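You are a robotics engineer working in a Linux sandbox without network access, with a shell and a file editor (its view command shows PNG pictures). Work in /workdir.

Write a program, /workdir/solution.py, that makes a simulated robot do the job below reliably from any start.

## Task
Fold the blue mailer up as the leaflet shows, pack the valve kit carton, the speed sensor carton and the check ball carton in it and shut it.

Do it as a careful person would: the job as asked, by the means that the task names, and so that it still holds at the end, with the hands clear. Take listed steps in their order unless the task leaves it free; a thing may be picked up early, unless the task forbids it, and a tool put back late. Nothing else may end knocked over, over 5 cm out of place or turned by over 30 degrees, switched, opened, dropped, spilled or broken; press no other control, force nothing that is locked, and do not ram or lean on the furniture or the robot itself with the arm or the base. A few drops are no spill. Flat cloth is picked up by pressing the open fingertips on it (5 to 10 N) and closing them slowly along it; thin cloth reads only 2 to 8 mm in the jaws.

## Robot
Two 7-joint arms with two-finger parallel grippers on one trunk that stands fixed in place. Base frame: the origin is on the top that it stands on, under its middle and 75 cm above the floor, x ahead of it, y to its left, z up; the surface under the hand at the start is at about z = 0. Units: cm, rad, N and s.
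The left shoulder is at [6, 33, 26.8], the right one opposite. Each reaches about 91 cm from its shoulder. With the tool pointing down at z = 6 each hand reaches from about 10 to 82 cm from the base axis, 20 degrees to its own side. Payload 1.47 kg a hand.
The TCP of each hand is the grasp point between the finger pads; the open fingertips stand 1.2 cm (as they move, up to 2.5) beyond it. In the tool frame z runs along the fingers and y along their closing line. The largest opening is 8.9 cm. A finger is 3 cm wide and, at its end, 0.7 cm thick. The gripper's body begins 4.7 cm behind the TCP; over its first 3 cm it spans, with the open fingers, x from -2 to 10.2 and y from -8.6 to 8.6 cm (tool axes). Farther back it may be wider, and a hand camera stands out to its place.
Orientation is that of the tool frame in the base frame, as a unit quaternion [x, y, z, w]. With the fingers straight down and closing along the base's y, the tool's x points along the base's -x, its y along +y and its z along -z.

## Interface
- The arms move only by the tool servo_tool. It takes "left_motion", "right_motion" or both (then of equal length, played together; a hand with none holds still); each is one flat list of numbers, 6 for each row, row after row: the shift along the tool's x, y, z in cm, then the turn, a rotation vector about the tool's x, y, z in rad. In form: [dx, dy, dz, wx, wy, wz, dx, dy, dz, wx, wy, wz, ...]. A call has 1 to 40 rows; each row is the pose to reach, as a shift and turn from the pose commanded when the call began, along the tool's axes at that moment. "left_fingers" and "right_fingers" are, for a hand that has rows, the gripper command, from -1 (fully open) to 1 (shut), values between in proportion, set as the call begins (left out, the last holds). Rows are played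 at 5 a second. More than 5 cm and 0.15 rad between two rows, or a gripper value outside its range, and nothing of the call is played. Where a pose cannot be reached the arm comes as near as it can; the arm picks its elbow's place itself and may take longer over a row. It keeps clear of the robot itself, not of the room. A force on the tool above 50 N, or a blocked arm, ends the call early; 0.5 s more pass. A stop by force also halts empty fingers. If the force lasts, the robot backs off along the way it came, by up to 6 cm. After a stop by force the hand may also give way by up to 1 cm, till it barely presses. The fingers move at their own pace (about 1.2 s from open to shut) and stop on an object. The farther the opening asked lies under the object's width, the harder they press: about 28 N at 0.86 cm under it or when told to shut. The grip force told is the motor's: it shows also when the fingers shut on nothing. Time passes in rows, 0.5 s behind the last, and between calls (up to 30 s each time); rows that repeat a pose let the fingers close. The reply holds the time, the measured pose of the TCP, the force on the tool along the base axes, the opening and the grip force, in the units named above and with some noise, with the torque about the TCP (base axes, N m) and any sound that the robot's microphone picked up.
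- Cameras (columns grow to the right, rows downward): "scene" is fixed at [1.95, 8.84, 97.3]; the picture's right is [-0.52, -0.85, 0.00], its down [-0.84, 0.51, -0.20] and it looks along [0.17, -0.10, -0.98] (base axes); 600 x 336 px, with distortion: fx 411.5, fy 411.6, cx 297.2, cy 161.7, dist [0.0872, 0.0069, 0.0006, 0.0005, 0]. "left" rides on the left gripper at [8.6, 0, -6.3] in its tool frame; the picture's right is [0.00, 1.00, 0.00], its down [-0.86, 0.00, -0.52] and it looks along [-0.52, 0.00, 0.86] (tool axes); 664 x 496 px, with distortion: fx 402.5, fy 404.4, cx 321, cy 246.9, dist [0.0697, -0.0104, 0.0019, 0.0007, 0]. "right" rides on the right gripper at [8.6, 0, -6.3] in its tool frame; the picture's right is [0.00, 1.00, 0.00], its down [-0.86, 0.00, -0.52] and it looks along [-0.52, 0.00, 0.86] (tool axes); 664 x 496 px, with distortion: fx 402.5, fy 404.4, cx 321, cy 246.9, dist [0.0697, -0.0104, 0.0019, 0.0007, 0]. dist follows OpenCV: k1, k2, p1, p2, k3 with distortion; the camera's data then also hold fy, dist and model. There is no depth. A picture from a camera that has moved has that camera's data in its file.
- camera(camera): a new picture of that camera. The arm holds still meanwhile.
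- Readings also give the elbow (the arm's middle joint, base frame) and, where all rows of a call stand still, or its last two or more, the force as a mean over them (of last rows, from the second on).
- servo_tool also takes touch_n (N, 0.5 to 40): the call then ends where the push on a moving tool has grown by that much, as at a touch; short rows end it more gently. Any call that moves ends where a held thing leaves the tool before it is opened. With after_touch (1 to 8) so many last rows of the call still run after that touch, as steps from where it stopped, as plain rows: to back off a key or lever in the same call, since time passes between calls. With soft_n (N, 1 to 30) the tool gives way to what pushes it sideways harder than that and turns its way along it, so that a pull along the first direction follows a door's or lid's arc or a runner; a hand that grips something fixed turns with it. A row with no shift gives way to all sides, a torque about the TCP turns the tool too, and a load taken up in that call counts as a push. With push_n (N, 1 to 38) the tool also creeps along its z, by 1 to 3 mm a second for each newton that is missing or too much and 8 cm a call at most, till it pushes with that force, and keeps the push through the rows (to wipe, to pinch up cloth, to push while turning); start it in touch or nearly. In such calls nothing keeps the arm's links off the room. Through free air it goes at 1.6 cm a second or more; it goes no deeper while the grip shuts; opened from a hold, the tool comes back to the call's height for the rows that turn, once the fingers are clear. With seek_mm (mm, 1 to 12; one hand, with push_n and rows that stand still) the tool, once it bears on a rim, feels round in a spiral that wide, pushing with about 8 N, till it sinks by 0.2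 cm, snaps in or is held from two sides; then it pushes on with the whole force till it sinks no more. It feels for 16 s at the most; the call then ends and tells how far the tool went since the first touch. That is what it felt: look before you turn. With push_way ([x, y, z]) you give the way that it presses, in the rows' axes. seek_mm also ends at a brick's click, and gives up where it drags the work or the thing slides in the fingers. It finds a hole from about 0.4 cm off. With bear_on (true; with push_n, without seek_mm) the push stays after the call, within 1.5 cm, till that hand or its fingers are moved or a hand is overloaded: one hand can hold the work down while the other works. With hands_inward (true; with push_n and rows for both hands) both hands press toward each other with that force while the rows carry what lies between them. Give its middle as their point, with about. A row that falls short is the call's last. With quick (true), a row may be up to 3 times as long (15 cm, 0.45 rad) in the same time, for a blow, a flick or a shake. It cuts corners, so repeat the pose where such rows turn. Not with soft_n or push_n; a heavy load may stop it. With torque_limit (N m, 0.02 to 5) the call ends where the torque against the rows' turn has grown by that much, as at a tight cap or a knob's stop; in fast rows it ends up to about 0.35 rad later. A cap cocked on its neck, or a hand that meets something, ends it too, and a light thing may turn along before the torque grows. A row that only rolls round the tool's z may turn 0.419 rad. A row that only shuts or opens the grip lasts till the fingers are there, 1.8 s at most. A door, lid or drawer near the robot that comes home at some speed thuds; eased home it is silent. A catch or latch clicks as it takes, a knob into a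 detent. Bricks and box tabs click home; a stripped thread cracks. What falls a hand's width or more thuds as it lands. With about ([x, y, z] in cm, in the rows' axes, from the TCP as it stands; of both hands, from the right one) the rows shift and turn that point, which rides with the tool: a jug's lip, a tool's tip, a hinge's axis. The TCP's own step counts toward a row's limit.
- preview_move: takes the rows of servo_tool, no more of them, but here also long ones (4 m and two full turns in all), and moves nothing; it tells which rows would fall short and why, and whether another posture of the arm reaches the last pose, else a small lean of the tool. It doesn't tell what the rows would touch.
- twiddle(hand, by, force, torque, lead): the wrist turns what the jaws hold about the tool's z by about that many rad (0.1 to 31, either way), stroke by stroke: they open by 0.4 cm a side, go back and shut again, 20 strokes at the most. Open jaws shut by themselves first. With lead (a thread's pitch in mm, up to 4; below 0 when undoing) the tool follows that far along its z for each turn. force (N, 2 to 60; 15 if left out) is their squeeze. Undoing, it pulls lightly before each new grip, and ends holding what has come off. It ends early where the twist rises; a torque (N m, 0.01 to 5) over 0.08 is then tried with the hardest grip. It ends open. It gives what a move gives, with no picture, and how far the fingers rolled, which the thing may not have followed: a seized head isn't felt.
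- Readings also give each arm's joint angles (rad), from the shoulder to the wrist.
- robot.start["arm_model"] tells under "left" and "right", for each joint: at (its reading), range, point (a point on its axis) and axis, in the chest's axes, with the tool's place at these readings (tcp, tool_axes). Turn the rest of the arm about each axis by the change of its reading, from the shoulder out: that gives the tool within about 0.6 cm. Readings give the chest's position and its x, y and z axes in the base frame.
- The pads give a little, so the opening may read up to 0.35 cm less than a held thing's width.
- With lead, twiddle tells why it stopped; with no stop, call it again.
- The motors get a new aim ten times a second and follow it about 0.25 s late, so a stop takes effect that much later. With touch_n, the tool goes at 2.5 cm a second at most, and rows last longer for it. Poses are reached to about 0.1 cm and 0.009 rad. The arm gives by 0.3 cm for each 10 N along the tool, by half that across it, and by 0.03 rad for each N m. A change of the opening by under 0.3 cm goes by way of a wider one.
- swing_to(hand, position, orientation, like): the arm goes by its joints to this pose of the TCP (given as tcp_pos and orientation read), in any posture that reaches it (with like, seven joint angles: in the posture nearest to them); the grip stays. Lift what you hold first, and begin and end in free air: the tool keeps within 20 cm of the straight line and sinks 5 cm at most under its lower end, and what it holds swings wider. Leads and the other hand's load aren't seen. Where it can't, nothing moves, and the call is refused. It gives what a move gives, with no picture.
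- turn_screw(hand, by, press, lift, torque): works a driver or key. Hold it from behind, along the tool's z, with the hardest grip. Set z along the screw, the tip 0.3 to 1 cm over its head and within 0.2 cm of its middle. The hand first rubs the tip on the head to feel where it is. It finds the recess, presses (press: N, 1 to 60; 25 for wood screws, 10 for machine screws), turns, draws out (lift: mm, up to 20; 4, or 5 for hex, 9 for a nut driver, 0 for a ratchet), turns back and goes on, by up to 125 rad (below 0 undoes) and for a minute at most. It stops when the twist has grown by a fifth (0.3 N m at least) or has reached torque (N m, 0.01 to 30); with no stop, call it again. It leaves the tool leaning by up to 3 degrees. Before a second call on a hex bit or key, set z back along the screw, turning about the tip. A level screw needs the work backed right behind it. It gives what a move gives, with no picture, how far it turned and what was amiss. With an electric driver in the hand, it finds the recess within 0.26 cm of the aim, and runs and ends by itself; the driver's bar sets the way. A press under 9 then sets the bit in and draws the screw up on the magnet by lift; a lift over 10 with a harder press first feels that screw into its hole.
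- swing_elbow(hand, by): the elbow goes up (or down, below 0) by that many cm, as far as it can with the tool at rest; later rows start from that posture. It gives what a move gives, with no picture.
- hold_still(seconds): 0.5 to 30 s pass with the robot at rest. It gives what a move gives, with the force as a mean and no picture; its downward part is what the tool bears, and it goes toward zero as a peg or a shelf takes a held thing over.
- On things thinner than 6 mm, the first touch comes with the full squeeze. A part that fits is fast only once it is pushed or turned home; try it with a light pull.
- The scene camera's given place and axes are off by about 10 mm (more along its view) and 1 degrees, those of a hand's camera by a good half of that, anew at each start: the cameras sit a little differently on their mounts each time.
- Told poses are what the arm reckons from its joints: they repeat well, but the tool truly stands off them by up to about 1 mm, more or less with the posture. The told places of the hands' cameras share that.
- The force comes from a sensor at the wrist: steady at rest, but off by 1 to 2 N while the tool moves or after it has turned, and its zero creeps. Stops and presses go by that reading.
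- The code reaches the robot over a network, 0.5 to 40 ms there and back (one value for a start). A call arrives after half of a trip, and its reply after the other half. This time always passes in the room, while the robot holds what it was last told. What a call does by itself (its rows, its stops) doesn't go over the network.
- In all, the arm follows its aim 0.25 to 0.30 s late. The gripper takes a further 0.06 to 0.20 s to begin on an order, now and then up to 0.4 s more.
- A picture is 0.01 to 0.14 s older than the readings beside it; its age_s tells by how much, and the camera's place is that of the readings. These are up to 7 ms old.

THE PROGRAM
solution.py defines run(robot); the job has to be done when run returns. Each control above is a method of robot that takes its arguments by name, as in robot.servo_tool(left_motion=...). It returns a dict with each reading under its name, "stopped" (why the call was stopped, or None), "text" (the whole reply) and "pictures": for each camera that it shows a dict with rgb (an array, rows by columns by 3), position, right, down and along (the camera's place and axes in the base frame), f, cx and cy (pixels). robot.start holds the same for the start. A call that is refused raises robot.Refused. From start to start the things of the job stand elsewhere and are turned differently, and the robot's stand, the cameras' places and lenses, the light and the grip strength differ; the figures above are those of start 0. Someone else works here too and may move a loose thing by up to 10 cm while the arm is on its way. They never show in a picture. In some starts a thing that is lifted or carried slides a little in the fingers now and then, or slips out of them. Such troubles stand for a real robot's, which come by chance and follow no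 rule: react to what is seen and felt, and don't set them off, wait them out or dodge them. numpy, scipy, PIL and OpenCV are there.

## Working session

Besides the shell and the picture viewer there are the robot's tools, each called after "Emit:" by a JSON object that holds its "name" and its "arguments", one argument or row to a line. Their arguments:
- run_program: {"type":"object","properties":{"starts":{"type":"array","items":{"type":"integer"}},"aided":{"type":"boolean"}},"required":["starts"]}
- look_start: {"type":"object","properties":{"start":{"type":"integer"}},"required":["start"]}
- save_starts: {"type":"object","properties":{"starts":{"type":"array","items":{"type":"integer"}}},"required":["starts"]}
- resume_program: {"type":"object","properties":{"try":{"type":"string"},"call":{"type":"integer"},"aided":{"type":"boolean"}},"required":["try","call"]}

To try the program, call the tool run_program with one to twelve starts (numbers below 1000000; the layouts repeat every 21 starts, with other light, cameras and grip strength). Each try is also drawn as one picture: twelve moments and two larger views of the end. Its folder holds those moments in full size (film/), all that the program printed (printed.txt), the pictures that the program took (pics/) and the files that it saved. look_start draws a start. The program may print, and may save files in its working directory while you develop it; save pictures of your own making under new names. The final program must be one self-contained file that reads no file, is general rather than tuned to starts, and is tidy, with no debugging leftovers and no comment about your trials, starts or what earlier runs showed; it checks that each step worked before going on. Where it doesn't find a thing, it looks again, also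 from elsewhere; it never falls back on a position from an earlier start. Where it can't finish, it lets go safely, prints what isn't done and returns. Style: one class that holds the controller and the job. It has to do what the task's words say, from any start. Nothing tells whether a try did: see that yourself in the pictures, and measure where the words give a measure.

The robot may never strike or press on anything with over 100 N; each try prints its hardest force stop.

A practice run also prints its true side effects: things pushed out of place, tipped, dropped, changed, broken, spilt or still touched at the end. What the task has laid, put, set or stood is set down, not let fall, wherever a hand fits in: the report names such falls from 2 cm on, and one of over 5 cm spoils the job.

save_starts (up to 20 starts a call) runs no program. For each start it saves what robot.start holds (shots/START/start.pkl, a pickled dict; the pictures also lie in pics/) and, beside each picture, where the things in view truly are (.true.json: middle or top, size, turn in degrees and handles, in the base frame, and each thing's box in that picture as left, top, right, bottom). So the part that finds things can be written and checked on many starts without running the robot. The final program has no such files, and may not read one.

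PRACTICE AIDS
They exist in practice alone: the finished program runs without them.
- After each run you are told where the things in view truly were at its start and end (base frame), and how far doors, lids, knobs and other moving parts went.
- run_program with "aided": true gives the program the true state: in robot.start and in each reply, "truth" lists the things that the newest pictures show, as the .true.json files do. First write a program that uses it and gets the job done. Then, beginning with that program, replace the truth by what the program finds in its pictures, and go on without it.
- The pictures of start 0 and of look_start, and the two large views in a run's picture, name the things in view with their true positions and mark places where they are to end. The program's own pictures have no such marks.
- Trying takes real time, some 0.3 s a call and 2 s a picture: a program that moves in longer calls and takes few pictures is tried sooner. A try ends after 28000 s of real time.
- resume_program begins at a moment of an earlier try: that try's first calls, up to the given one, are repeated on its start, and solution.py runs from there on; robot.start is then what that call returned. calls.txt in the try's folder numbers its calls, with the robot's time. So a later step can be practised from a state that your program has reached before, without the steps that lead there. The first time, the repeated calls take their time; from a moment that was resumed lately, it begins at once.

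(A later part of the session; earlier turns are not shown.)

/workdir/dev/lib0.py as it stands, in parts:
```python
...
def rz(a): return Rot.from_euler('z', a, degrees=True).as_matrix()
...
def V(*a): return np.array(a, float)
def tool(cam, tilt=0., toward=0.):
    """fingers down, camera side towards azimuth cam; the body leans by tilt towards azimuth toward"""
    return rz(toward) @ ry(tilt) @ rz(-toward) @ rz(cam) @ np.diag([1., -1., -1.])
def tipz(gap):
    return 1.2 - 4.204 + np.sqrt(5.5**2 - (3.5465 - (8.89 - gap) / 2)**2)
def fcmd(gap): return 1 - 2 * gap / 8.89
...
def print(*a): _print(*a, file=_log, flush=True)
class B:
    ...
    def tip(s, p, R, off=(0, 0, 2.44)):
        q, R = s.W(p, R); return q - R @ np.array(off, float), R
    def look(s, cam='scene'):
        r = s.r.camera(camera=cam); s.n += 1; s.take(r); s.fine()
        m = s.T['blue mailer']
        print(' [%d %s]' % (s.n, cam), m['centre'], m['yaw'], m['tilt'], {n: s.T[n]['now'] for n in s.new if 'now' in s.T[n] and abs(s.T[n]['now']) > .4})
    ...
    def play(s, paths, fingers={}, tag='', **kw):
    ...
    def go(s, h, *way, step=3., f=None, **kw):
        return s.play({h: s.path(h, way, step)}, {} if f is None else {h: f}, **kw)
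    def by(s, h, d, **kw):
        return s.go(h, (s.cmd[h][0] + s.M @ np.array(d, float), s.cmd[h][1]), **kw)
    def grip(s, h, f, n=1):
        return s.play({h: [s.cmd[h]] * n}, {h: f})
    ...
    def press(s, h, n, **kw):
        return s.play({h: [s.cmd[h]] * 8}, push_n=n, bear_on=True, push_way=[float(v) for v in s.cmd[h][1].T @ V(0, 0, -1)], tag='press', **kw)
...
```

Emit:
{"name": "run_program", "arguments": {
  "starts": [0],
  "aided": true
}}

```text
start 0: the program ran to its end; ended at 38 s after 22 calls; force stops 0; side effects: parts mailer back is still touched; parts mailer lid is still touched; picture: runs/008_start0/film.png
truly, at the start (base frame, cm): blue mailer middle [13.0, -0.9, 0.2], turned -92.0 degrees; valve kit carton middle [23.6, 23.8, 0.9], turned -110.0 degrees; blue mailer inside top [13.4, -0.9, 0.3], turned -92.0 degrees; speed sensor carton middle [32.5, -20.9, 0.9], turned 63.0 degrees; check ball carton middle [23.1, -22.9, 0.8], turned 168.0 degrees; leaflet middle [51.6, 3.6, 13.3], turned -95.0 degrees; blue mailer left lid wing middle [30.3, 9.1, 0.2], turned to 0.0 degrees (shut 90.0, open 0.0); blue mailer tuck flap middle [38.0, -1.7, 0.2], turned to 0.0 degrees (shut 90.0, open 0.0); blue mailer lid middle [29.9, -1.4, 0.2], turned to 0.0 degrees (shut 90.0, open 0.0); blue mailer left back ear middle [21.8, 10.2, 0.2], turned to -0.0 degrees (shut 90.0, open 0.0); blue mailer back wall middle [21.6, -1.2, 0.2], turned to -0.0 degrees (shut 90.0, open 0.0); blue mailer right lid wing middle [29.6, -11.9, 0.2], turned to 0.0 degrees (shut 90.0, open 0.0); blue mailer right back ear middle [21.0, -12.5, 0.2], turned to -0.0 degrees (shut 90.0, open 0.0); blue mailer left outer wall middle [13.4, 11.6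, 0.2], turned to 0.0 degrees (shut 90.0, open 0.0); blue mailer left wall top middle [13.5, 15.1, 0.2], turned to -0.0 degrees (shut 90.0, open 0.0); blue mailer left inner wall middle [13.6, 18.5, 0.2], turned to -0.0 degrees (shut 90.0, open 0.0)
truly, at the end (base frame, cm): blue mailer middle [10.4, 2.2, 0.2], turned -90.0 degrees; valve kit carton middle [23.6, 23.8, 0.9], turned -110.0 degrees; blue mailer inside top [10.8, 2.2, 0.3], turned -90.0 degrees; speed sensor carton middle [32.5, -20.9, 0.9], turned 63.0 degrees; check ball carton middle [23.1, -22.9, 0.8], turned 168.0 degrees; blue mailer back wall middle [19.0, 2.2, 0.2], turned to -0.0 degrees (shut 90.0, open 0.0); blue mailer lid middle [27.4, 2.1, 0.2], turned to 0.0 degrees (shut 90.0, open 0.0); blue mailer tuck flap middle [35.4, 2.0, 0.2], turned to 0.3 degrees (shut 90.0, open 0.0); blue mailer right lid wing middle [27.3, -8.4, 0.2], turned to 0.1 degrees (shut 90.0, open 0.0); blue mailer right back ear middle [18.8, -9.2, 0.2], turned to 0.1 degrees (shut 90.0, open 0.0); leaflet middle [51.6, 3.6, 13.3], turned -95.0 degrees; blue mailer left lid wing middle [27.5, 12.6, 0.2], turned to 0.2 degrees (shut 90.0, open 0.0); blue mailer left back ear middle [18.9, 13.5, 0.2], turned to 0.0 degrees (shut 90.0, open 0.0); blue mailer right outer wall middle [10.3, -10.3, 0.2], turned to 0.0 degrees (shut 90.0, open 0.0); blue mailer right wall top middle [10.3, -13.7, 0.2], turned to 0.0 degrees (shut 90.0, open 0.0); blue mailer left outer wall middle [10.5, 14.7, 0.2], turned to 0.0 degrees (shut 90.0, open 0.0)
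truly, parts that move: blue mailer left lid wing turns from 90 (shut) to 0 (open) degrees: 0 at the start, 0 to 0.2 on the way, 0.2 at the end; blue mailer tuck flap turns from 90 (shut) to 0 (open) degrees: 0 at the start, 0 to 0.6 on the way, 0.3 at the end; blue mailer lid turns from 90 (shut) to 0 (open) degrees: 0 at the start, 0 to 0 on the way, 0 at the end; blue mailer left back ear turns from 90 (shut) to 0 (open) degrees: -0 at the start, -0 to -0 on the way, 0 at the end; blue mailer back wall turns from 90 (shut) to 0 (open) degrees: -0 at the start, -0 to -0 on the way, -0 at the end; blue mailer right lid wing turns from 90 (shut) to 0 (open) degrees: 0 at the start, 0 to 0.1 on the way, 0.1 at the end; blue mailer right back ear turns from 90 (shut) to 0 (open) degrees: -0 at the start, -0 to 0.1 on the way, 0.1 at the end; blue mailer left outer wall turns from 90 (shut) to 0 (open) degrees: 0 at the start, 0 to 0 on the way, 0 at the end
```

```bash
cd /workdir; dev/l
```

```text
/workdir/runs/008_start0
06:31:30
1  l tip [16.2  23.45 27.57] err [-0.09  0.02 -0.01] F [0.2  0.01 0.1 ] gap 0.0 
2  r tip [ 17.66 -20.56  27.53] err [ 0.   -0.02 -0.05] F [ 0.  -0.1  0.2] gap 0.0 
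3 swing left [-0.01 -0.01  0.04] None [0.316, -0.759, 0.084, 2.52, 0.059, 1.379, 0.365]
4 swing right [0.   0.01 0.03] None [0.316, -0.759, 0.087, 2.52, 0.056, 1.381, 0.368]
5  r tip [13.95 -3.89  1.24] err [-0.05  0.1   0.04] F [-0.1 -0.1 -0.2] gap 8.88 
6  r tip [14.09 -3.87  0.33] err [0.09 0.13 1.13] F [ 0.21 -0.29  1.1 ] gap 8.88 stopped in row 5 (right hand): the force on the tool changed by as muc
7 press r tip [14.07 -3.86  0.33] err [-0.02  0.01 -0.02] F [-0.75 -1.62  8.6 ] gap 8.93 
 [8 scene] [13.0, -0.9, 0.2] -92.0 0 {}
9  r tip [10.04  0.25  0.3 ] err [-0.04 -0.04 -0.03] F [ 1.56 -1.85  5.  ] gap 8.93 
 [10 scene] [10.5, 2.2, 0.2] -91.0 0 {}
11 press r tip [12.57 -2.97  0.28] err [-0.01  0.04 -0.02] F [ 1.14 -3.99 12.7 ] gap 8.93 
12  l tip [29.26  2.9   1.23] err [-0.03 -0.1   0.01] F [ 0.1 -0.2  1. ] gap 0.0 
13  l tip [29.27  2.95  0.02] err [-0.02 -0.05  0.8 ] F [-0.   0.2  0.3] gap 0.0 stopped in row 6 (left hand): the force on the tool changed by as much
14  l tip [29.28  2.95  0.02] err [ 0.    0.   -0.05] F [ 0.  -0.1  0.2] gap 0.0 
15  l tip [28.47  3.04  0.09] err [1.19 0.09 0.02] F [1.   0.31 0.1 ] gap 0.0 stopped in row 7 (left hand): the force on the tool changed by as much
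 [16 scene] [10.5, 2.2, 0.2] -91.0 0 {}
17 pre l tip [28.45  2.98  0.11] err [ 0.17 -0.    0.02] F [ 2.8   0.43 -0.3 ] gap 0.0 
18  l tip [28.04  2.99  1.35] err [-0.01  0.02 -0.04] F [ 0.   0.  -0.2] gap 0.0 
 [19 scene] [10.4, 2.2, 0.2] -90.0 0 {}
20  l tip [27.56  2.86  2.56] err [ 0.03 -0.05 -0.05] F [ 0.1  0.  -0.2] gap 0.0 
 [21 scene] [10.4, 2.2, 0.2] -90.0 0 {}
 [22 left] [10.4, 2.2, 0.2] -90.0 0 {}
```

```bash
cd /workdir; cat dev/lib0.py > solution.py; cat >> solution.py <<'EOF'
def run(robot):
    b = B(robot); b.look()
    b.press('right', 25)
    def trial(name, R, gap, off, pre, v=-3):
        print('====', name)
        o = V(0, 0, tipz(gap)) + off
        b.go('left', b.tip([28.6, v, 6], R, o), b.tip([28.6, v, 1.0], R, o), f=fcmd(gap))
        b.by('left', [0, 0, -2], touch_n=2, step=.3)
        b.by('left', [-2, 0, .05], touch_n=2, step=.2)
        p0 = b.cmd['left'][0].copy(); R0 = b.cmd['left'][1]
        L = 5.6
        arc = lambda a: (p0 + b.M @ V(L * (np.cos(np.radians(a)) - 1) - pre - .1 * np.sin(np.radians(a)), 0, L * np.sin(np.radians(a)) * .9), R0)
        b.play({'left': [arc(0)] * 3}, tag='pre')
        b.play({'left': [arc(a) for a in (2, 4, 6)]}); b.look()
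        b.play({'left': [arc(a) for a in (8, 10, 12)]}); b.look()
        b.by('left', [1.5, 0, 0]); b.by('left', [0, 0, 4])
    b.go('left', b.tip([28, 6, 20], tool(90)))
    trial('back 0', tool(90), 0, V(0, 0, 0), .4, 3)
    trial('back 6', tool(90, 6, 0), 0, V(0, 0, 0), .4, 3)
    R = tool(90, 8, 0)
    s = np.sign((R.T @ V(1, 0, 0))[1])
    trial('pad 8', R, 3, V(0, s * 1.5, 0), .25, 3)
    trial('pad 8 light', R, 3, V(0, s * 1.5, 0), .12, 3)
    b.look('left')
EOF
```

```text
(no output)
```

Emit:
{"name": "resume_program", "arguments": {
  "try": "runs/008_start0",
  "call": 11,
  "aided": true
}}

```text
start 0: the program ran to its end; ended at 70 s after 44 calls; force stops 0; side effects: parts mailer back is still touched; parts mailer lid is still touched; picture: runs/009_start0/film.png
truly, at the start (base frame, cm): blue mailer middle [13.0, -0.9, 0.2], turned -92.0 degrees; valve kit carton middle [23.6, 23.8, 0.9], turned -110.0 degrees; blue mailer inside top [13.4, -0.9, 0.3], turned -92.0 degrees; speed sensor carton middle [32.5, -20.9, 0.9], turned 63.0 degrees; check ball carton middle [23.1, -22.9, 0.8], turned 168.0 degrees; leaflet middle [51.6, 3.6, 13.3], turned -95.0 degrees; blue mailer left lid wing middle [30.3, 9.1, 0.2], turned to 0.0 degrees (shut 90.0, open 0.0); blue mailer tuck flap middle [38.0, -1.7, 0.2], turned to 0.0 degrees (shut 90.0, open 0.0); blue mailer lid middle [29.9, -1.4, 0.2], turned to 0.0 degrees (shut 90.0, open 0.0); blue mailer left back ear middle [21.8, 10.2, 0.2], turned to -0.0 degrees (shut 90.0, open 0.0); blue mailer back wall middle [21.6, -1.2, 0.2], turned to -0.0 degrees (shut 90.0, open 0.0); blue mailer right lid wing middle [29.6, -11.9, 0.2], turned to 0.0 degrees (shut 90.0, open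 0.0); blue mailer right back ear middle [21.0, -12.5, 0.2], turned to -0.0 degrees (shut 90.0, open 0.0); blue mailer left outer wall middle [13.4, 11.6, 0.2], turned to 0.0 degrees (shut 90.0, open 0.0); blue mailer left wall top middle [13.5, 15.1, 0.2], turned to -0.0 degrees (shut 90.0, open 0.0); blue mailer left inner wall middle [13.6, 18.5, 0.2], turned to -0.0 degrees (shut 90.0, open 0.0)
truly, at the end (base frame, cm): blue mailer middle [10.4, 2.3, 0.2], turned -90.0 degrees; valve kit carton middle [23.6, 23.8, 0.9], turned -110.0 degrees; blue mailer inside top [10.8, 2.3, 0.3], turned -90.0 degrees; speed sensor carton middle [32.5, -20.9, 0.9], turned 63.0 degrees; check ball carton middle [23.1, -22.9, 0.8], turned 168.0 degrees; blue mailer back wall middle [19.0, 2.2, 0.2], turned to 0.0 degrees (shut 90.0, open 0.0); blue mailer lid middle [27.4, 2.2, 0.2], turned to 0.0 degrees (shut 90.0, open 0.0); blue mailer right lid wing middle [27.3, -8.3, 0.2], turned to 0.1 degrees (shut 90.0, open 0.0); blue mailer tuck flap middle [35.4, 2.2, 0.2], turned to 0.6 degrees (shut 90.0, open 0.0); blue mailer right back ear middle [18.8, -9.2, 0.2], turned to 0.1 degrees (shut 90.0, open 0.0); leaflet middle [51.6, 3.6, 13.3], turned -95.0 degrees; blue mailer left lid wing middle [27.4, 12.7, 0.2], turned to 0.2 degrees (shut 90.0, open 0.0); blue mailer left back ear middle [18.9, 13.6, 0.2], turned to 0.0 degrees (shut 90.0, open 0.0); blue mailer right outer wall middle [10.4, -10.2, 0.2], turned to 0.0 degrees (shut 90.0, open 0.0); blue mailer right wall top middle [10.3, -13.7, 0.2], turned to 0.0 degrees (shut 90.0, open 0.0); blue mailer left outer wall middle [10.5, 14.8, 0.2], turned to -0.0 degrees (shut 90.0, open 0.0)
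truly, parts that move: blue mailer left lid wing turns from 90 (shut) to 0 (open) degrees: 0 at the start, 0 to 0.2 on the way, 0.2 at the end; blue mailer tuck flap turns from 90 (shut) to 0 (open) degrees: 0 at the start, 0 to 10.8 on the way, 0.6 at the end; blue mailer lid turns from 90 (shut) to 0 (open) degrees: 0 at the start, 0 to 0 on the way, 0 at the end; blue mailer left back ear turns from 90 (shut) to 0 (open) degrees: -0 at the start, -0 to -0 on the way, 0 at the end; blue mailer back wall turns from 90 (shut) to 0 (open) degrees: -0 at the start, -0 to -0 on the way, 0 at the end; blue mailer right lid wing turns from 90 (shut) to 0 (open) degrees: 0 at the start, 0 to 0.1 on the way, 0.1 at the end; blue mailer right back ear turns from 90 (shut) to 0 (open) degrees: -0 at the start, -0 to 0.1 on the way, 0.1 at the end; blue mailer left outer wall turns from 90 (shut) to 0 (open) degrees: 0 at the start, 0 to 0 on the way, -0 at the end
```

```bash
cd /workdir; dev/l "cut -c1-110"
```

```text
/workdir/runs/009_start0
06:34:01
 [1 scene] [10.5, 2.2, 0.2] -91.0 0 {}
2 press r tip [12.64 -3.01  0.27] err [ 0.05  0.   -0.03] F [-0.21 -8.9  25.1 ] gap 8.93 
3  l tip [28.05  6.01 20.07] err [0.05 0.02 0.05] F [ 0.3 -0.3  0.8] gap 0.0 
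==== back 0
4  l tip [28.62  2.99  1.01] err [ 0.03 -0.01  0.01] F [ 0.21 -0.6   0.9 ] gap 0.0 
5  l tip [28.66  2.95  0.01] err [ 0.06 -0.04  1.01] F [ 0.  -0.1  0.4] gap 0.0 stopped in row 6 (left hand): 
6  l tip [28.47  3.07  0.08] err [1.81 0.12 0.02] F [ 1.1  -0.19  0.1 ] gap 0.0 stopped in row 3 (left hand): 
7 pre l tip [28.42  3.06  0.15] err [ 0.34 -0.01  0.07] F [5.59 0.75 0.3 ] gap 0.0 
8  l tip [28.34  3.13  0.61] err [0.3  0.06 0.  ] F [ 5.18  2.45 -1.  ] gap 0.0 
 [9 scene] [10.4, 2.2, 0.2] -90.0 0 {'tuck flap': 5.8}
10  l tip [28.31  3.02  1.13] err [0.31 0.05 0.  ] F [ 5.99  1.74 -2.  ] gap 0.0 
 [11 scene] [10.4, 2.2, 0.2] -90.0 0 {'tuck flap': 10.8}
12  l tip [29.44  2.96  1.06] err [-0.04 -0.01 -0.07] F [-0.1 -0.1 -0.2] gap 0.0 
13  l tip [29.43  2.92  5.1 ] err [-0.05 -0.05 -0.03] F [ 0.1 -0.1  0.1] gap 0.0 
==== back 6
14  l tip [28.62  2.99  0.92] err [ 0.02 -0.02 -0.08] F [-0.3  0.4 -0.4] gap 0.0 
15  l tip [28.62  3.02  0.08] err [0.02 0.01 1.08] F [-0.4  0.1  0.4] gap 0.0 stopped in row 5 (left hand): th
16  l tip [28.27  2.89  0.23] err [ 1.66 -0.13  0.1 ] F [-1.7   0.09  2.8 ] gap 0.0 stopped in row 4 (left han
17 pre l tip [28.16  2.92  0.23] err [0.27 0.03 0.  ] F [ 2.5  -0.08  3.7 ] gap 0.0 
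18  l tip [27.86  2.94  0.58] err [ 0.02  0.05 -0.18] F [ 0.4 -0.1 -0.2] gap 0.0 
 [19 scene] [10.4, 2.2, 0.2] -90.0 0 {}
20  l tip [27.78  2.96  1.07] err [ 0.04  0.08 -0.21] F [ 0.1 -0.1 -0.2] gap 0.0 
 [21 scene] [10.4, 2.3, 0.2] -90.0 0 {}
22  l tip [29.32  2.96  1.14] err [ 0.08  0.06 -0.14] F [-0.2  0.2 -0.3] gap 0.0 
23  l tip [29.23  2.98  5.16] err [-0.01  0.09 -0.12] F [ 0.1  0.1 -0.1] gap 0.0 
==== pad 8
24  l tip [27.16  3.04  0.98] err [ 0.03  0.03 -0.23] F [-0.1 -0.   0.1] gap 3.0 
25  l tip [27.18  3.03  0.28] err [0.04 0.03 1.07] F [-0.3 -0.   0.5] gap 3.0 stopped in row 5 (left hand): th
26  l tip [26.32  3.05  0.34] err [1.15 0.02 0.01] F [ 0.8  -0.09  0.2 ] gap 3.0 stopped in row 7 (left hand):
27 pre l tip [26.28  3.06  0.39] err [0.2  0.01 0.05] F [ 3.3  -0.38 -0.3 ] gap 3.05 
28  l tip [26.24  3.09  0.91] err [0.19 0.04 0.04] F [ 4.    0.03 -1.3 ] gap 3.08 
 [29 scene] [10.4, 2.3, 0.2] -90.0 0 {'tuck flap': 6.0}
30  l tip [25.89  2.99  1.34] err [-0.06 -0.   -0.05] F [-0.1 -0.   0.1] gap 3.0 
 [31 scene] [10.4, 2.2, 0.2] -90.0 0 {}
32  l tip [27.49  3.02  1.31] err [ 0.04  0.06 -0.08] F [-0.2  0.2 -0.1] gap 3.0 
33  l tip [27.45  2.95  5.38] err [-0.01 -0.01 -0.01] F [-0.2 -0.   0. ] gap 3.0 
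==== pad 8 light
34  l tip [27.11  3.03  1.19] err [-0.01  0.02 -0.02] F [-0.2  0.1  0. ] gap 3.0 
35  l tip [27.15  3.03  0.33] err [0.03 0.02 1.12] F [-0.1 -0.3  0.5] gap 3.0 stopped in row 5 (left hand): th
36  l tip [26.33  3.03  0.36] err [ 1.18 -0.   -0.02] F [1.2 0.2 0.2] gap 3.0 stopped in row 7 (left hand): th
37 pre l tip [26.3   3.03  0.37] err [ 0.09 -0.    0.01] F [ 2.9   0.61 -0.6 ] gap 3.05 
38  l tip [26.27  3.02  0.83] err [ 0.1  -0.   -0.06] F [ 2.8   0.21 -1.2 ] gap 3.05 
 [39 scene] [10.4, 2.3, 0.2] -90.0 0 {'tuck flap': 5.0}
40  l tip [26.03  3.06  1.4 ] err [-0.03  0.03 -0.01] F [ 0.3 -0.1 -0.2] gap 3.0 
 [41 scene] [10.4, 2.3, 0.2] -90.0 0 {'tuck flap': 0.6}
42  l tip [27.54  3.03  1.38] err [-0.02 -0.01 -0.03] F [ 0.   0.  -0.1] gap 3.0 
43  l tip [27.56  3.08  5.41] err [0.01 0.05 0.  ] F [ 0.3 -0.1  0.1] gap 3.0 
 [44 left] [10.4, 2.3, 0.2] -90.0 0 {'tuck flap': 0.6}
```

```bash
cd /workdir; cat >> dev/lib0.py <<'EOF'
    def shift(s, h, c, yaw, step=1., **kw):
        p, R = s.cmd[h]; M = rz(yaw)
        return s.go(h, (V(*c, 0) + M @ s.M.T @ (p - s.c), M @ s.M.T @ R), step=step, **kw)
    def hold(s, h, p, R, gap, n, via=10):
        o = (0, 0, tipz(gap))
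        s.go(h, s.tip([p[0], p[1], via], R, o), s.tip([p[0], p[1], 1.2], R, o), f=fcmd(gap))
        s.by(h, [0, 0, -2], touch_n=3, step=.3)
        s.press(h, n)
    def bite(s, h, edge, out, L, R, half=.7, top=45, pre=.5, via=8):
        """edge: point on the free edge; out: unit vector from hinge to edge"""
        out = V(*out, 0); e = V(*edge, 0) + out * (half + .7)
        s.go(h, s.tip(e + V(0, 0, via), R), s.tip(e + V(0, 0, .9), R), f=1)
        s.by(h, [0, 0, -2], touch_n=2, step=.3)
        s.by(h, -2 * out, touch_n=2.5, step=.2)
        p0, R0 = s.cmd[h]
        def arc(a):
            a = np.radians(a); r = L - pre
            return (p0 + s.M @ (out * (r * np.cos(a) - L) + V(0, 0, r * np.sin(a))), R0)
        s.play({h: [arc(0)] * 3 + [arc(a) for a in np.arange(3, top + 1, 3)]}, tag='bite')
        s.go(h, (s.cmd[h][0] + s.M @ out * 2.5, R0), step=1)
EOF
cat dev/lib0.py > solution.py; cat >> solution.py <<'EOF'
def run(robot):
    b = B(robot); b.look()
    b.shift('right', (12, 6), 0, step=.5); b.look()
    b.shift('right', (9, 6), 0, step=.5); b.look()
    b.by('right', [0, 0, 3])
    b.hold('right', [19, -4], tool(-90), 8.89, 25, via=3)
    Rl = tool(90)
    b.go('left', b.tip([28, 8, 20], Rl))
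    b.bite('left', [27.8, 4], (1, 0), 5.6, Rl); b.look()
    b.by('right', [0, 0, 5]); b.look()
    b.hold('right', [0, -19], tool(-90), 8.89, 25, via=5)
    print(b.last['right_joint angles'])
    b.look()
EOF
```

```text
(no output)
```

Emit:
{"name": "resume_program", "arguments": {
  "try": "runs/008_start0",
  "call": 11,
  "aided": true
}}

```text
start 0: the program ran to its end; ended at 58 s after 22 calls; force stops 0; side effects: parts mailer right inner is still touched; picture: runs/010_start0/film.png
truly, at the start (base frame, cm): blue mailer middle [13.0, -0.9, 0.2], turned -92.0 degrees; valve kit carton middle [23.6, 23.8, 0.9], turned -110.0 degrees; blue mailer inside top [13.4, -0.9, 0.3], turned -92.0 degrees; speed sensor carton middle [32.5, -20.9, 0.9], turned 63.0 degrees; check ball carton middle [23.1, -22.9, 0.8], turned 168.0 degrees; leaflet middle [51.6, 3.6, 13.3], turned -95.0 degrees; blue mailer left lid wing middle [30.3, 9.1, 0.2], turned to 0.0 degrees (shut 90.0, open 0.0); blue mailer tuck flap middle [38.0, -1.7, 0.2], turned to 0.0 degrees (shut 90.0, open 0.0); blue mailer lid middle [29.9, -1.4, 0.2], turned to 0.0 degrees (shut 90.0, open 0.0); blue mailer left back ear middle [21.8, 10.2, 0.2], turned to -0.0 degrees (shut 90.0, open 0.0); blue mailer back wall middle [21.6, -1.2, 0.2], turned to -0.0 degrees (shut 90.0, open 0.0); blue mailer right lid wing middle [29.6, -11.9, 0.2], turned to 0.0 degrees (shut 90.0, open 0.0); blue mailer right back ear middle [21.0, -12.5, 0.2], turned to -0.0 degrees (shut 90.0, open 0.0); blue mailer left outer wall middle [13.4, 11.6, 0.2], turned to 0.0 degrees (shut 90.0, open 0.0); blue mailer left wall top middle [13.5, 15.1, 0.2], turned to -0.0 degrees (shut 90.0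, open 0.0); blue mailer left inner wall middle [13.6, 18.5, 0.2], turned to -0.0 degrees (shut 90.0, open 0.0)
truly, at the end (base frame, cm): blue mailer middle [10.3, 5.8, 0.2], turned -89.0 degrees; valve kit carton middle [23.6, 23.8, 0.9], turned -110.0 degrees; blue mailer inside top [10.7, 5.8, 0.3], turned -89.0 degrees; speed sensor carton middle [32.5, -20.9, 0.9], turned 63.0 degrees; check ball carton middle [23.1, -22.9, 0.8], turned 168.0 degrees; blue mailer right inner wall middle [10.6, -13.6, 0.1], turned to 0.7 degrees (shut 90.0, open 0.0); blue mailer right wall top middle [10.6, -10.1, 0.1], turned to -0.6 degrees (shut 90.0, open 0.0); blue mailer right outer wall middle [10.5, -6.7, 0.2], turned to -0.0 degrees (shut 90.0, open 0.0); blue mailer tuck flap middle [35.3, 6.3, 0.2], turned to 0.0 degrees (shut 90.0, open 0.0); blue mailer right back ear middle [18.9, -5.4, 0.2], turned to 0.1 degrees (shut 90.0, open 0.0); blue mailer right front ear middle [2.1, -5.7, 0.2], turned to 0.0 degrees (shut 90.0, open 0.0); leaflet middle [51.6, 3.6, 13.3], turned -95.0 degrees; blue mailer lid middle [27.3, 6.1, 0.2], turned to 0.0 degrees (shut 90.0, open 0.0); blue mailer left lid wing middle [27.1, 16.6, 0.2], turned to 0.2 degrees (shut 90.0, open 0.0); blue mailer right lid wing middle [27.5, -4.4, 0.2], turned to 0.2 degrees (shut 90.0, open 0.0); blue mailer back wall middle [18.9, 6.0, 0.2], turned to -0.0 degrees (shut 90.0, open 0.0)
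truly, parts that move: blue mailer left lid wing turns from 90 (shut) to 0 (open) degrees: 0 at the start, 0 to 0.3 on the way, 0.2 at the end; blue mailer tuck flap turns from 90 (shut) to 0 (open) degrees: 0 at the start, 0 to 0.1 on the way, 0 at the end; blue mailer lid turns from 90 (shut) to 0 (open) degrees: 0 at the start, 0 to 0 on the way, 0 at the end; blue mailer left back ear turns from 90 (shut) to 0 (open) degrees: -0 at the start, -0 to -0 on the way, 0 at the end; blue mailer back wall turns from 90 (shut) to 0 (open) degrees: -0 at the start, -0 to -0 on the way, -0 at the end; blue mailer right lid wing turns from 90 (shut) to 0 (open) degrees: 0 at the start, 0 to 0.2 on the way, 0.2 at the end; blue mailer right back ear turns from 90 (shut) to 0 (open) degrees: -0 at the start, -0 to 0.1 on the way, 0.1 at the end; blue mailer left outer wall turns from 90 (shut) to 0 (open) degrees: 0 at the start, 0 to 0 on the way, 0 at the end
```

```bash
cd /workdir; dev/l "cut -c1-130"
```

```text
/workdir/runs/010_start0
06:36:14
 [1 scene] [10.5, 2.2, 0.2] -91.0 0 {}
2  r tip [14.    0.81  0.19] err [-0.1  -0.08 -0.16] F [-0.77 -2.91  5.9 ] gap 9.05 
 [3 scene] [11.4, 5.2, 0.2] -89.0 0 {}
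4  r tip [10.8  -1.63  0.28] err [ 0.13  0.06 -0.03] F [ 2.48 -1.34  7.3 ] gap 8.95 
 [5 scene] [10.3, 5.8, 0.2] -89.0 0 {}
6  r tip [11.63 -2.41  2.91] err [-0.12 -0.09 -0.37] F [-0.  -0.1  0.1] gap 8.88 
7  r tip [18.94 -3.95  0.89] err [-0.05  0.04 -0.31] F [-0.1  0.2  0. ] gap 8.88 
8  r tip [18.96 -3.97  0.34] err [-0.03  0.02  1.14] F [-0.2  0.3  0.6] gap 8.88 stopped in row 4 (right hand): the force on the t
9 press r tip [19.09 -3.94  0.25] err [ 0.13  0.04 -0.12] F [-3.62 -7.85 24.2 ] gap 8.95 
10  l tip [27.99  7.95 20.03] err [-0.01 -0.05  0.01] F [-0.01 -0.5   0.8 ] gap 0.0 
11  l tip [29.17  4.05  0.91] err [-0.03  0.05 -0.01] F [ 0.4  -0.31  0.8 ] gap 0.0 
12  l tip [29.23  3.99  0.04] err [ 0.03 -0.01  1.12] F [-0.4   0.21  0.8 ] gap 0.0 stopped in row 5 (left hand): the force on the
13  l tip [28.48  4.05  0.05] err [1.25 0.05 0.01] F [ 0.51  0.39 -0.3 ] gap 0.0 stopped in row 6 (left hand): the force on the to
14 bite l tip [26.47  4.01  3.64] err [-0.02 -0.04 -0.02] F [ 0.   0.  -0.3] gap 0.0 
15  l tip [29.03  4.08  3.64] err [ 0.04  0.03 -0.02] F [-0.3  0.  -0.1] gap 0.0 
 [16 scene] [10.3, 5.8, 0.2] -89.0 0 {}
17  r tip [18.93 -4.04  4.25] err [-0.16 -0.05 -0.97] F [0.1 0.1 0. ] gap 8.88 
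 [18 scene] [10.3, 5.7, 0.2] -89.0 0 {}
19  r tip [  0.01 -18.98   4.07] err [0.   0.03 2.87] F [0.  0.  0.1] gap 8.88 
    > right hand out of reach, approached as far as the arm can: row 10 (row 10: joint 4, 7 at its end (1 is at the shoulder); sho
20  r tip [  0.05 -18.78   2.08] err [0.06 0.23 2.88] F [-0.  -0.1  0. ] gap 8.88 
21 press r tip [  0.07 -18.6    0.28] err [0.07 0.4  1.06] F [-0.44 -7.99 22.9 ] gap 8.93 
[1.489, -0.356, -0.258, 3.161, -0.279, 0.34, 3.054]
 [22 scene] [10.3, 5.8, 0.2] -89.0 0 {'right inner wall': 0.7, 'right wall top': -0.6}
```

```bash
cd /workdir
cat > dev/rect.py <<'EOF'
import json,numpy as np,cv2,sys
from PIL import Image
def cam(f):
    c=json.load(open(f[:-4]+'.json')); c={k:(np.array(v) if isinstance(v,list) else v) for k,v in c.items()}; c['rgb']=np.array(Image.open(f).convert('RGB')); return c
def proj(c,P):
    d=P-c['position']; x=d@c['right']/(d@c['along']); y=d@c['down']/(d@c['along'])
    k1,k2,p1,p2,k3=c['dist']; r=x*x+y*y; g=1+k1*r+k2*r*r
    return np.stack([c['f']*(x*g+2*p1*x*y+p2*(r+2*x*x))+c['cx'],c['fy']*(y*g+p1*(r+2*y*y)+2*p2*x*y)+c['cy']],-1)
if __name__=='__main__':
    S=30; out=[]
    U,Vv=np.meshgrid(np.arange(-13,30,1/S),np.arange(24,-2,-1/S))
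    a=np.radians(-1.9)
    X=13+U*np.cos(a)-Vv*np.sin(a); Y=-.9+U*np.sin(a)+Vv*np.cos(a)
    for n in ('021','023'):
        c=cam(f'runs/004_start0/pics/{n}_left.png')
        uv=proj(c,np.stack([X,Y,0*X+.3],-1)).astype(np.float32)
        im=cv2.remap(c['rgb'],uv[...,0],uv[...,1],cv2.INTER_CUBIC)
        for u in range(-12,30,2):
            for v in range(0,24,2): cv2.circle(im,(int((u+13)*S),int((24-v)*S)),1,(255,255,0),-1)
            cv2.putText(im,str(u),(int((u+13)*S)-6,12),0,.4,(255,255,255),1)
        for v in range(0,24,2): cv2.putText(im,str(v),(0,int((24-v)*S)+4),0,.4,(255,255,255),1)
        out.append(im)
    Image.fromarray(np.vstack(out)).save('tmp/m.png')
EOF
python3 dev/rect.py
```

```text
(no output)
```

View /workdir/tmp/m.png

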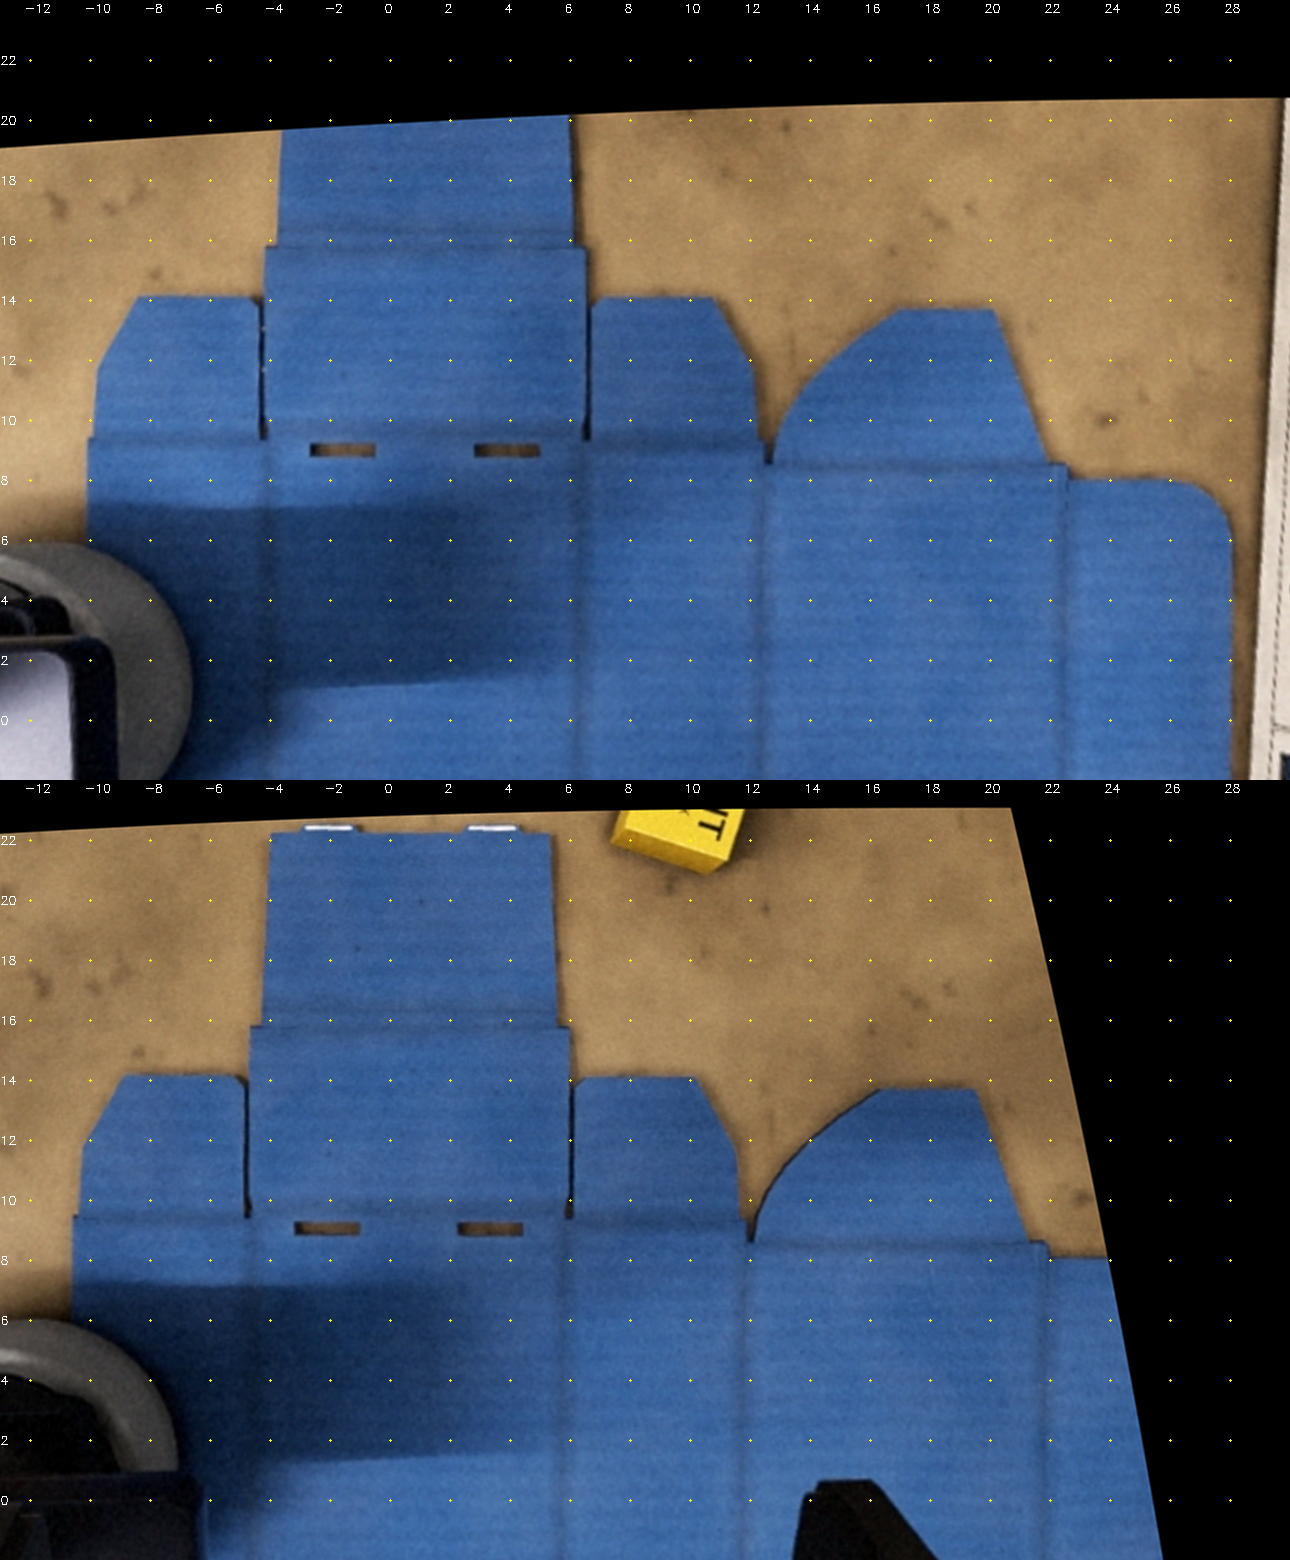

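```bash
cd /workdir; cat > dev/kin.py <<'EOF'
import pickle,numpy as np
from scipy.spatial.transform import Rotation as Rot
from scipy.optimize import least_squares
np.set_printoptions(precision=2, suppress=True, linewidth=200)
AM=pickle.load(open('/workdir/shots/0/start.pkl','rb'))['arm_model']
def rz(a): return Rot.from_euler('z', a, degrees=True).as_matrix()
def ry(a): return Rot.from_euler('y', a, degrees=True).as_matrix()
def V(*a): return np.array(a,float)
def tool(cam, tilt=0., toward=0.): return rz(toward) @ ry(tilt) @ rz(-toward) @ rz(cam) @ np.diag([1., -1., -1.])
def fk(h,q):
    m=AM[h]; R=np.eye(3); t=np.zeros(3); pts=[]
    for i in range(7):
        a=V(*m['axis'][i]); a/=np.linalg.norm(a); p=V(*m['point'][i]); pts.append(R@p+t+[0,0,26.8])
        r=Rot.from_rotvec(a*(q[i]-m['at'][i])).as_matrix(); t=t+R@(p-r@p); R=R@r
    return R@m['tcp']+t+[0,0,26.8], R@np.array(m['tool_axes']).T, np.array(pts)
Q0=V(.3,-.76,.08,2.5,.06,1.38,.36)
def ik(h,p,R,q0=Q0,w=.3):
    lim=np.array(AM[h]['range']); lo,hi=lim[:,0]+.03,lim[:,1]-.03
    def f(q):
        a,B,_=fk(h,q); return np.r_[(a-p)*3,Rot.from_matrix(B@R.T).as_rotvec()*100,(q-q0)*w*V(.3,.3,1,.3,.5,.2,.1)]
    s=least_squares(f,np.clip(q0,lo+1e-3,hi-1e-3),bounds=(lo,hi),max_nfev=80)
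    a,B,pts=fk(h,s.x); return s.x,np.linalg.norm(a-p),np.degrees(np.linalg.norm(Rot.from_matrix(B@R.T).as_rotvec())),pts
def tipik(h,tip,R,z=2.44,q0=Q0):
    q,e,r,pts=ik(h,V(*tip)-R[:,2]*z,R,q0); return q,round(e,2),round(r,1),pts[3].round(0),pts[5].round(0)
if __name__=='__main__':
    print(fk('left',Q0)[:2],fk('right',Q0)[:2])
    for d in (14,16,18,20,22,25):
        print(d,[tipik('right',(6+d*.7,-33+d*.7,0),tool(c))[:3] for c in (45,135,-45)])
    for t in (30,45,60): print(t,tipik('right',(22,-8.5,0),tool(0,t,-90)))
EOF
python3 dev/kin.py
cat dev/lib0.py > solution.py; cat >> solution.py <<'EOF'
def run(robot):
    b = B(robot); b.look()
    b.by('right', [0, 0, 4]); b.look()
    R = tool(-90, 40, -90)
    b.hold('right', [14, 0], R, 8.89, 10, via=4)
    b.look(); b.shift('right', (9, 5), 0, step=.5); b.look()
    b.by('right', [0, 0, 4]); b.look()
    for rot in (0, 10):
        R = tool(-90 + rot); o = (0, 0, tipz(7.6))
        b.go('right', b.tip([16.75 + rot * .02, -12.9, 4], R, o), b.tip([16.75 + rot * .02, -12.9, .6], R, o), f=-1)
        b.grip('right', fcmd(8.4), 2)
        b.by('right', [0, 0, -1], touch_n=2, step=.2)
        b.by('right', [0, 0, .1])
        b.grip('right', fcmd(6.5), 6); print(b.last['right_finger_force'])
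        b.look('right'); b.look()
        b.shift('right', (7, 6) if rot else (11, 0), 8 if rot else -5, step=.7); b.look()
        b.grip('right', -1); b.by('right', [0, 0, 4]); b.look()
EOF
```

```text
(array([30.59, 22.21, 28.94]), array([[ 1.  ,  0.01,  0.02],
       [ 0.01, -1.  , -0.01],
       [ 0.02,  0.01, -1.  ]])) (array([ 30.61, -22.2 ,  28.93]), array([[ 1.  , -0.01,  0.02],
       [-0.01, -1.  ,  0.01],
       [ 0.02, -0.01, -1.  ]]))
14 [(array([-0.04, -1.96,  1.62,  3.13,  1.57,  2.  , -0.83]), np.float64(2.74), np.float64(3.8)), (array([ 1.61, -1.96, -1.62,  3.13, -1.57,  2.  , -0.74]), np.float64(2.74), np.float64(3.8)), (array([-0.04, -1.96,  1.62,  3.13,  1.57,  2.  ,  0.74]), np.float64(2.74), np.float64(3.8))]
16 [(array([-0.04, -1.78,  1.6 ,  3.13,  1.57,  1.81, -0.82]), np.float64(1.57), np.float64(2.1)), (array([ 1.61, -1.78, -1.6 ,  3.13, -1.57,  1.8 , -0.75]), np.float64(1.57), np.float64(2.1)), (array([-0.04, -1.78,  1.6 ,  3.13,  1.57,  1.81,  0.75]), np.float64(1.57), np.float64(2.1))]
18 [(array([-0.04, -1.65,  1.57,  3.13,  1.57,  1.66, -0.82]), np.float64(0.35), np.float64(0.5)), (array([ 1.61, -1.65, -1.57,  3.13, -1.57,  1.66, -0.76]), np.float64(0.34), np.float64(0.4)), (array([-0.04, -1.65,  1.57,  3.13,  1.57,  1.66,  0.76]), np.float64(0.35), np.float64(0.5))]
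20 [(array([ 0.16, -0.65,  1.03,  3.13,  1.02,  0.66, -0.61]), np.float64(0.0), np.float64(0.0)), (array([ 1.41, -0.65, -1.03,  3.13, -1.02,  0.66, -0.96]), np.float64(0.0), np.float64(0.0)), (array([ 0.16, -0.65,  1.03,  3.13,  1.02,  0.66,  0.96]), np.float64(0.0), np.float64(0.0))]
22 [(array([ 0.65, -0.38,  0.21,  3.13,  0.2 ,  0.39, -0.12]), np.float64(0.0), np.float64(0.0)), (array([ 0.91, -0.38, -0.2 ,  3.13, -0.19,  0.39, -1.45]), np.float64(0.0), np.float64(0.0)), (array([ 0.65, -0.38,  0.21,  3.13,  0.21,  0.39,  1.44]), np.float64(0.0), np.float64(0.0))]
25 [(array([ 0.7 , -0.25,  0.11,  3.03,  0.07,  0.36, -0.05]), np.float64(0.0), np.float64(0.0)), (array([ 0.71, -0.25,  0.1 ,  3.03,  0.07,  0.36, -1.62]), np.float64(0.0), np.float64(0.0)), (array([ 0.7 , -0.25,  0.11,  3.03,  0.08,  0.36,  1.52]), np.float64(0.0), np.float64(0.0))]
30 (array([ 0.81, -0.13,  0.15,  2.94,  1.93,  0.33, -0.92]), np.float64(0.0), np.float64(0.0), array([  6., -31.,  57.]), array([ 17., -17.,  27.]))
45 (array([ 0.54, -0.07,  0.1 ,  3.01,  2.02,  0.69, -1.31]), np.float64(0.0), np.float64(0.0), array([  8., -31.,  56.]), array([ 20., -22.,  24.]))
60 (array([ 0.2 ,  0.19,  0.09,  2.99,  1.87,  1.04, -1.62]), np.float64(0.0), np.float64(0.0), array([ 16., -31.,  55.]), array([ 22., -28.,  20.]))
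```

Emit:
{"name": "resume_program", "arguments": {
  "try": "runs/008_start0",
  "call": 11,
  "aided": true
}}

```text
start 0: the program ran to its end; ended at 60 s after 35 calls; force stops 1, the hardest at 50 N; side effects: none; picture: runs/011_start0/film.png
truly, at the start (base frame, cm): blue mailer middle [13.0, -0.9, 0.2], turned -92.0 degrees; valve kit carton middle [23.6, 23.8, 0.9], turned -110.0 degrees; blue mailer inside top [13.4, -0.9, 0.3], turned -92.0 degrees; speed sensor carton middle [32.5, -20.9, 0.9], turned 63.0 degrees; check ball carton middle [23.1, -22.9, 0.8], turned 168.0 degrees; leaflet middle [51.6, 3.6, 13.3], turned -95.0 degrees; blue mailer left lid wing middle [30.3, 9.1, 0.2], turned to 0.0 degrees (shut 90.0, open 0.0); blue mailer tuck flap middle [38.0, -1.7, 0.2], turned to 0.0 degrees (shut 90.0, open 0.0); blue mailer lid middle [29.9, -1.4, 0.2], turned to 0.0 degrees (shut 90.0, open 0.0); blue mailer left back ear middle [21.8, 10.2, 0.2], turned to -0.0 degrees (shut 90.0, open 0.0); blue mailer back wall middle [21.6, -1.2, 0.2], turned to -0.0 degrees (shut 90.0, open 0.0); blue mailer right lid wing middle [29.6, -11.9, 0.2], turned to 0.0 degrees (shut 90.0, open 0.0); blue mailer right back ear middle [21.0, -12.5, 0.2], turned to -0.0 degrees (shut 90.0, open 0.0); blue mailer left outer wall middle [13.4, 11.6, 0.2], turned to 0.0 degrees (shut 90.0, open 0.0); blue mailer left wall top middle [13.5, 15.1, 0.2], turned to -0.0 degrees (shut 90.0, open 0.0); blue mailer left inner wall middle [13.6, 18.5, 0.2], turned to -0.0 degrees (shut 90.0, open 0.0)
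truly, at the end (base frame, cm): blue mailer middle [7.0, 7.3, 0.2], turned -86.0 degrees; valve kit carton middle [22.7, 25.7, 0.9], turned -127.0 degrees; blue mailer inside top [7.4, 7.4, 0.3], turned -86.0 degrees; check ball carton middle [23.1, -22.9, 0.8], turned 168.0 degrees; blue mailer right lid wing middle [24.7, -1.9, 0.2], turned to -0.0 degrees (shut 90.0, open 0.0); blue mailer right back ear middle [16.2, -3.4, 0.2], turned to 0.1 degrees (shut 90.0, open 0.0); blue mailer lid middle [24.0, 8.6, 0.2], turned to 0.0 degrees (shut 90.0, open 0.0); blue mailer tuck flap middle [31.9, 9.1, 0.2], turned to 0.1 degrees (shut 90.0, open 0.0); blue mailer back wall middle [15.6, 8.0, 0.2], turned to -0.0 degrees (shut 90.0, open 0.0); blue mailer right outer wall middle [7.9, -5.1, 0.2], turned to 0.0 degrees (shut 90.0, open 0.0); blue mailer right wall top middle [8.2, -8.6, 0.2], turned to 0.0 degrees (shut 90.0, open 0.0); blue mailer right inner wall middle [8.4, -12.0, 0.2], turned to 0.0 degrees (shut 90.0, open 0.0); blue mailer left lid wing middle [23.2, 19.0, 0.2], turned to 0.2 degrees (shut 90.0, open 0.0); leaflet middle [51.6, 3.6, 13.3], turned -95.0 degrees; blue mailer right front ear middle [-0.5, -4.6, 0.2], turned to 0.0 degrees (shut 90.0, open 0.0); blue mailer left back ear middle [14.6, 19.3, 0.2], turned to 0.1 degrees (shut 90.0, open 0.0)
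truly, parts that move: blue mailer left lid wing turns from 90 (shut) to 0 (open) degrees: 0 at the start, 0 to 0.2 on the way, 0.2 at the end; blue mailer tuck flap turns from 90 (shut) to 0 (open) degrees: 0 at the start, 0 to 0.1 on the way, 0.1 at the end; blue mailer lid turns from 90 (shut) to 0 (open) degrees: 0 at the start, 0 to 0 on the way, 0 at the end; blue mailer left back ear turns from 90 (shut) to 0 (open) degrees: -0 at the start, -0 to 0.1 on the way, 0.1 at the end; blue mailer back wall turns from 90 (shut) to 0 (open) degrees: -0 at the start, -0 to -0 on the way, -0 at the end; blue mailer right lid wing turns from 90 (shut) to 0 (open) degrees: 0 at the start, 0 to 0.1 on the way, -0 at the end; blue mailer right back ear turns from 90 (shut) to 0 (open) degrees: -0 at the start, -0 to 0.1 on the way, 0.1 at the end; blue mailer left outer wall turns from 90 (shut) to 0 (open) degrees: 0 at the start, 0 to 0 on the way, 0 at the end
```

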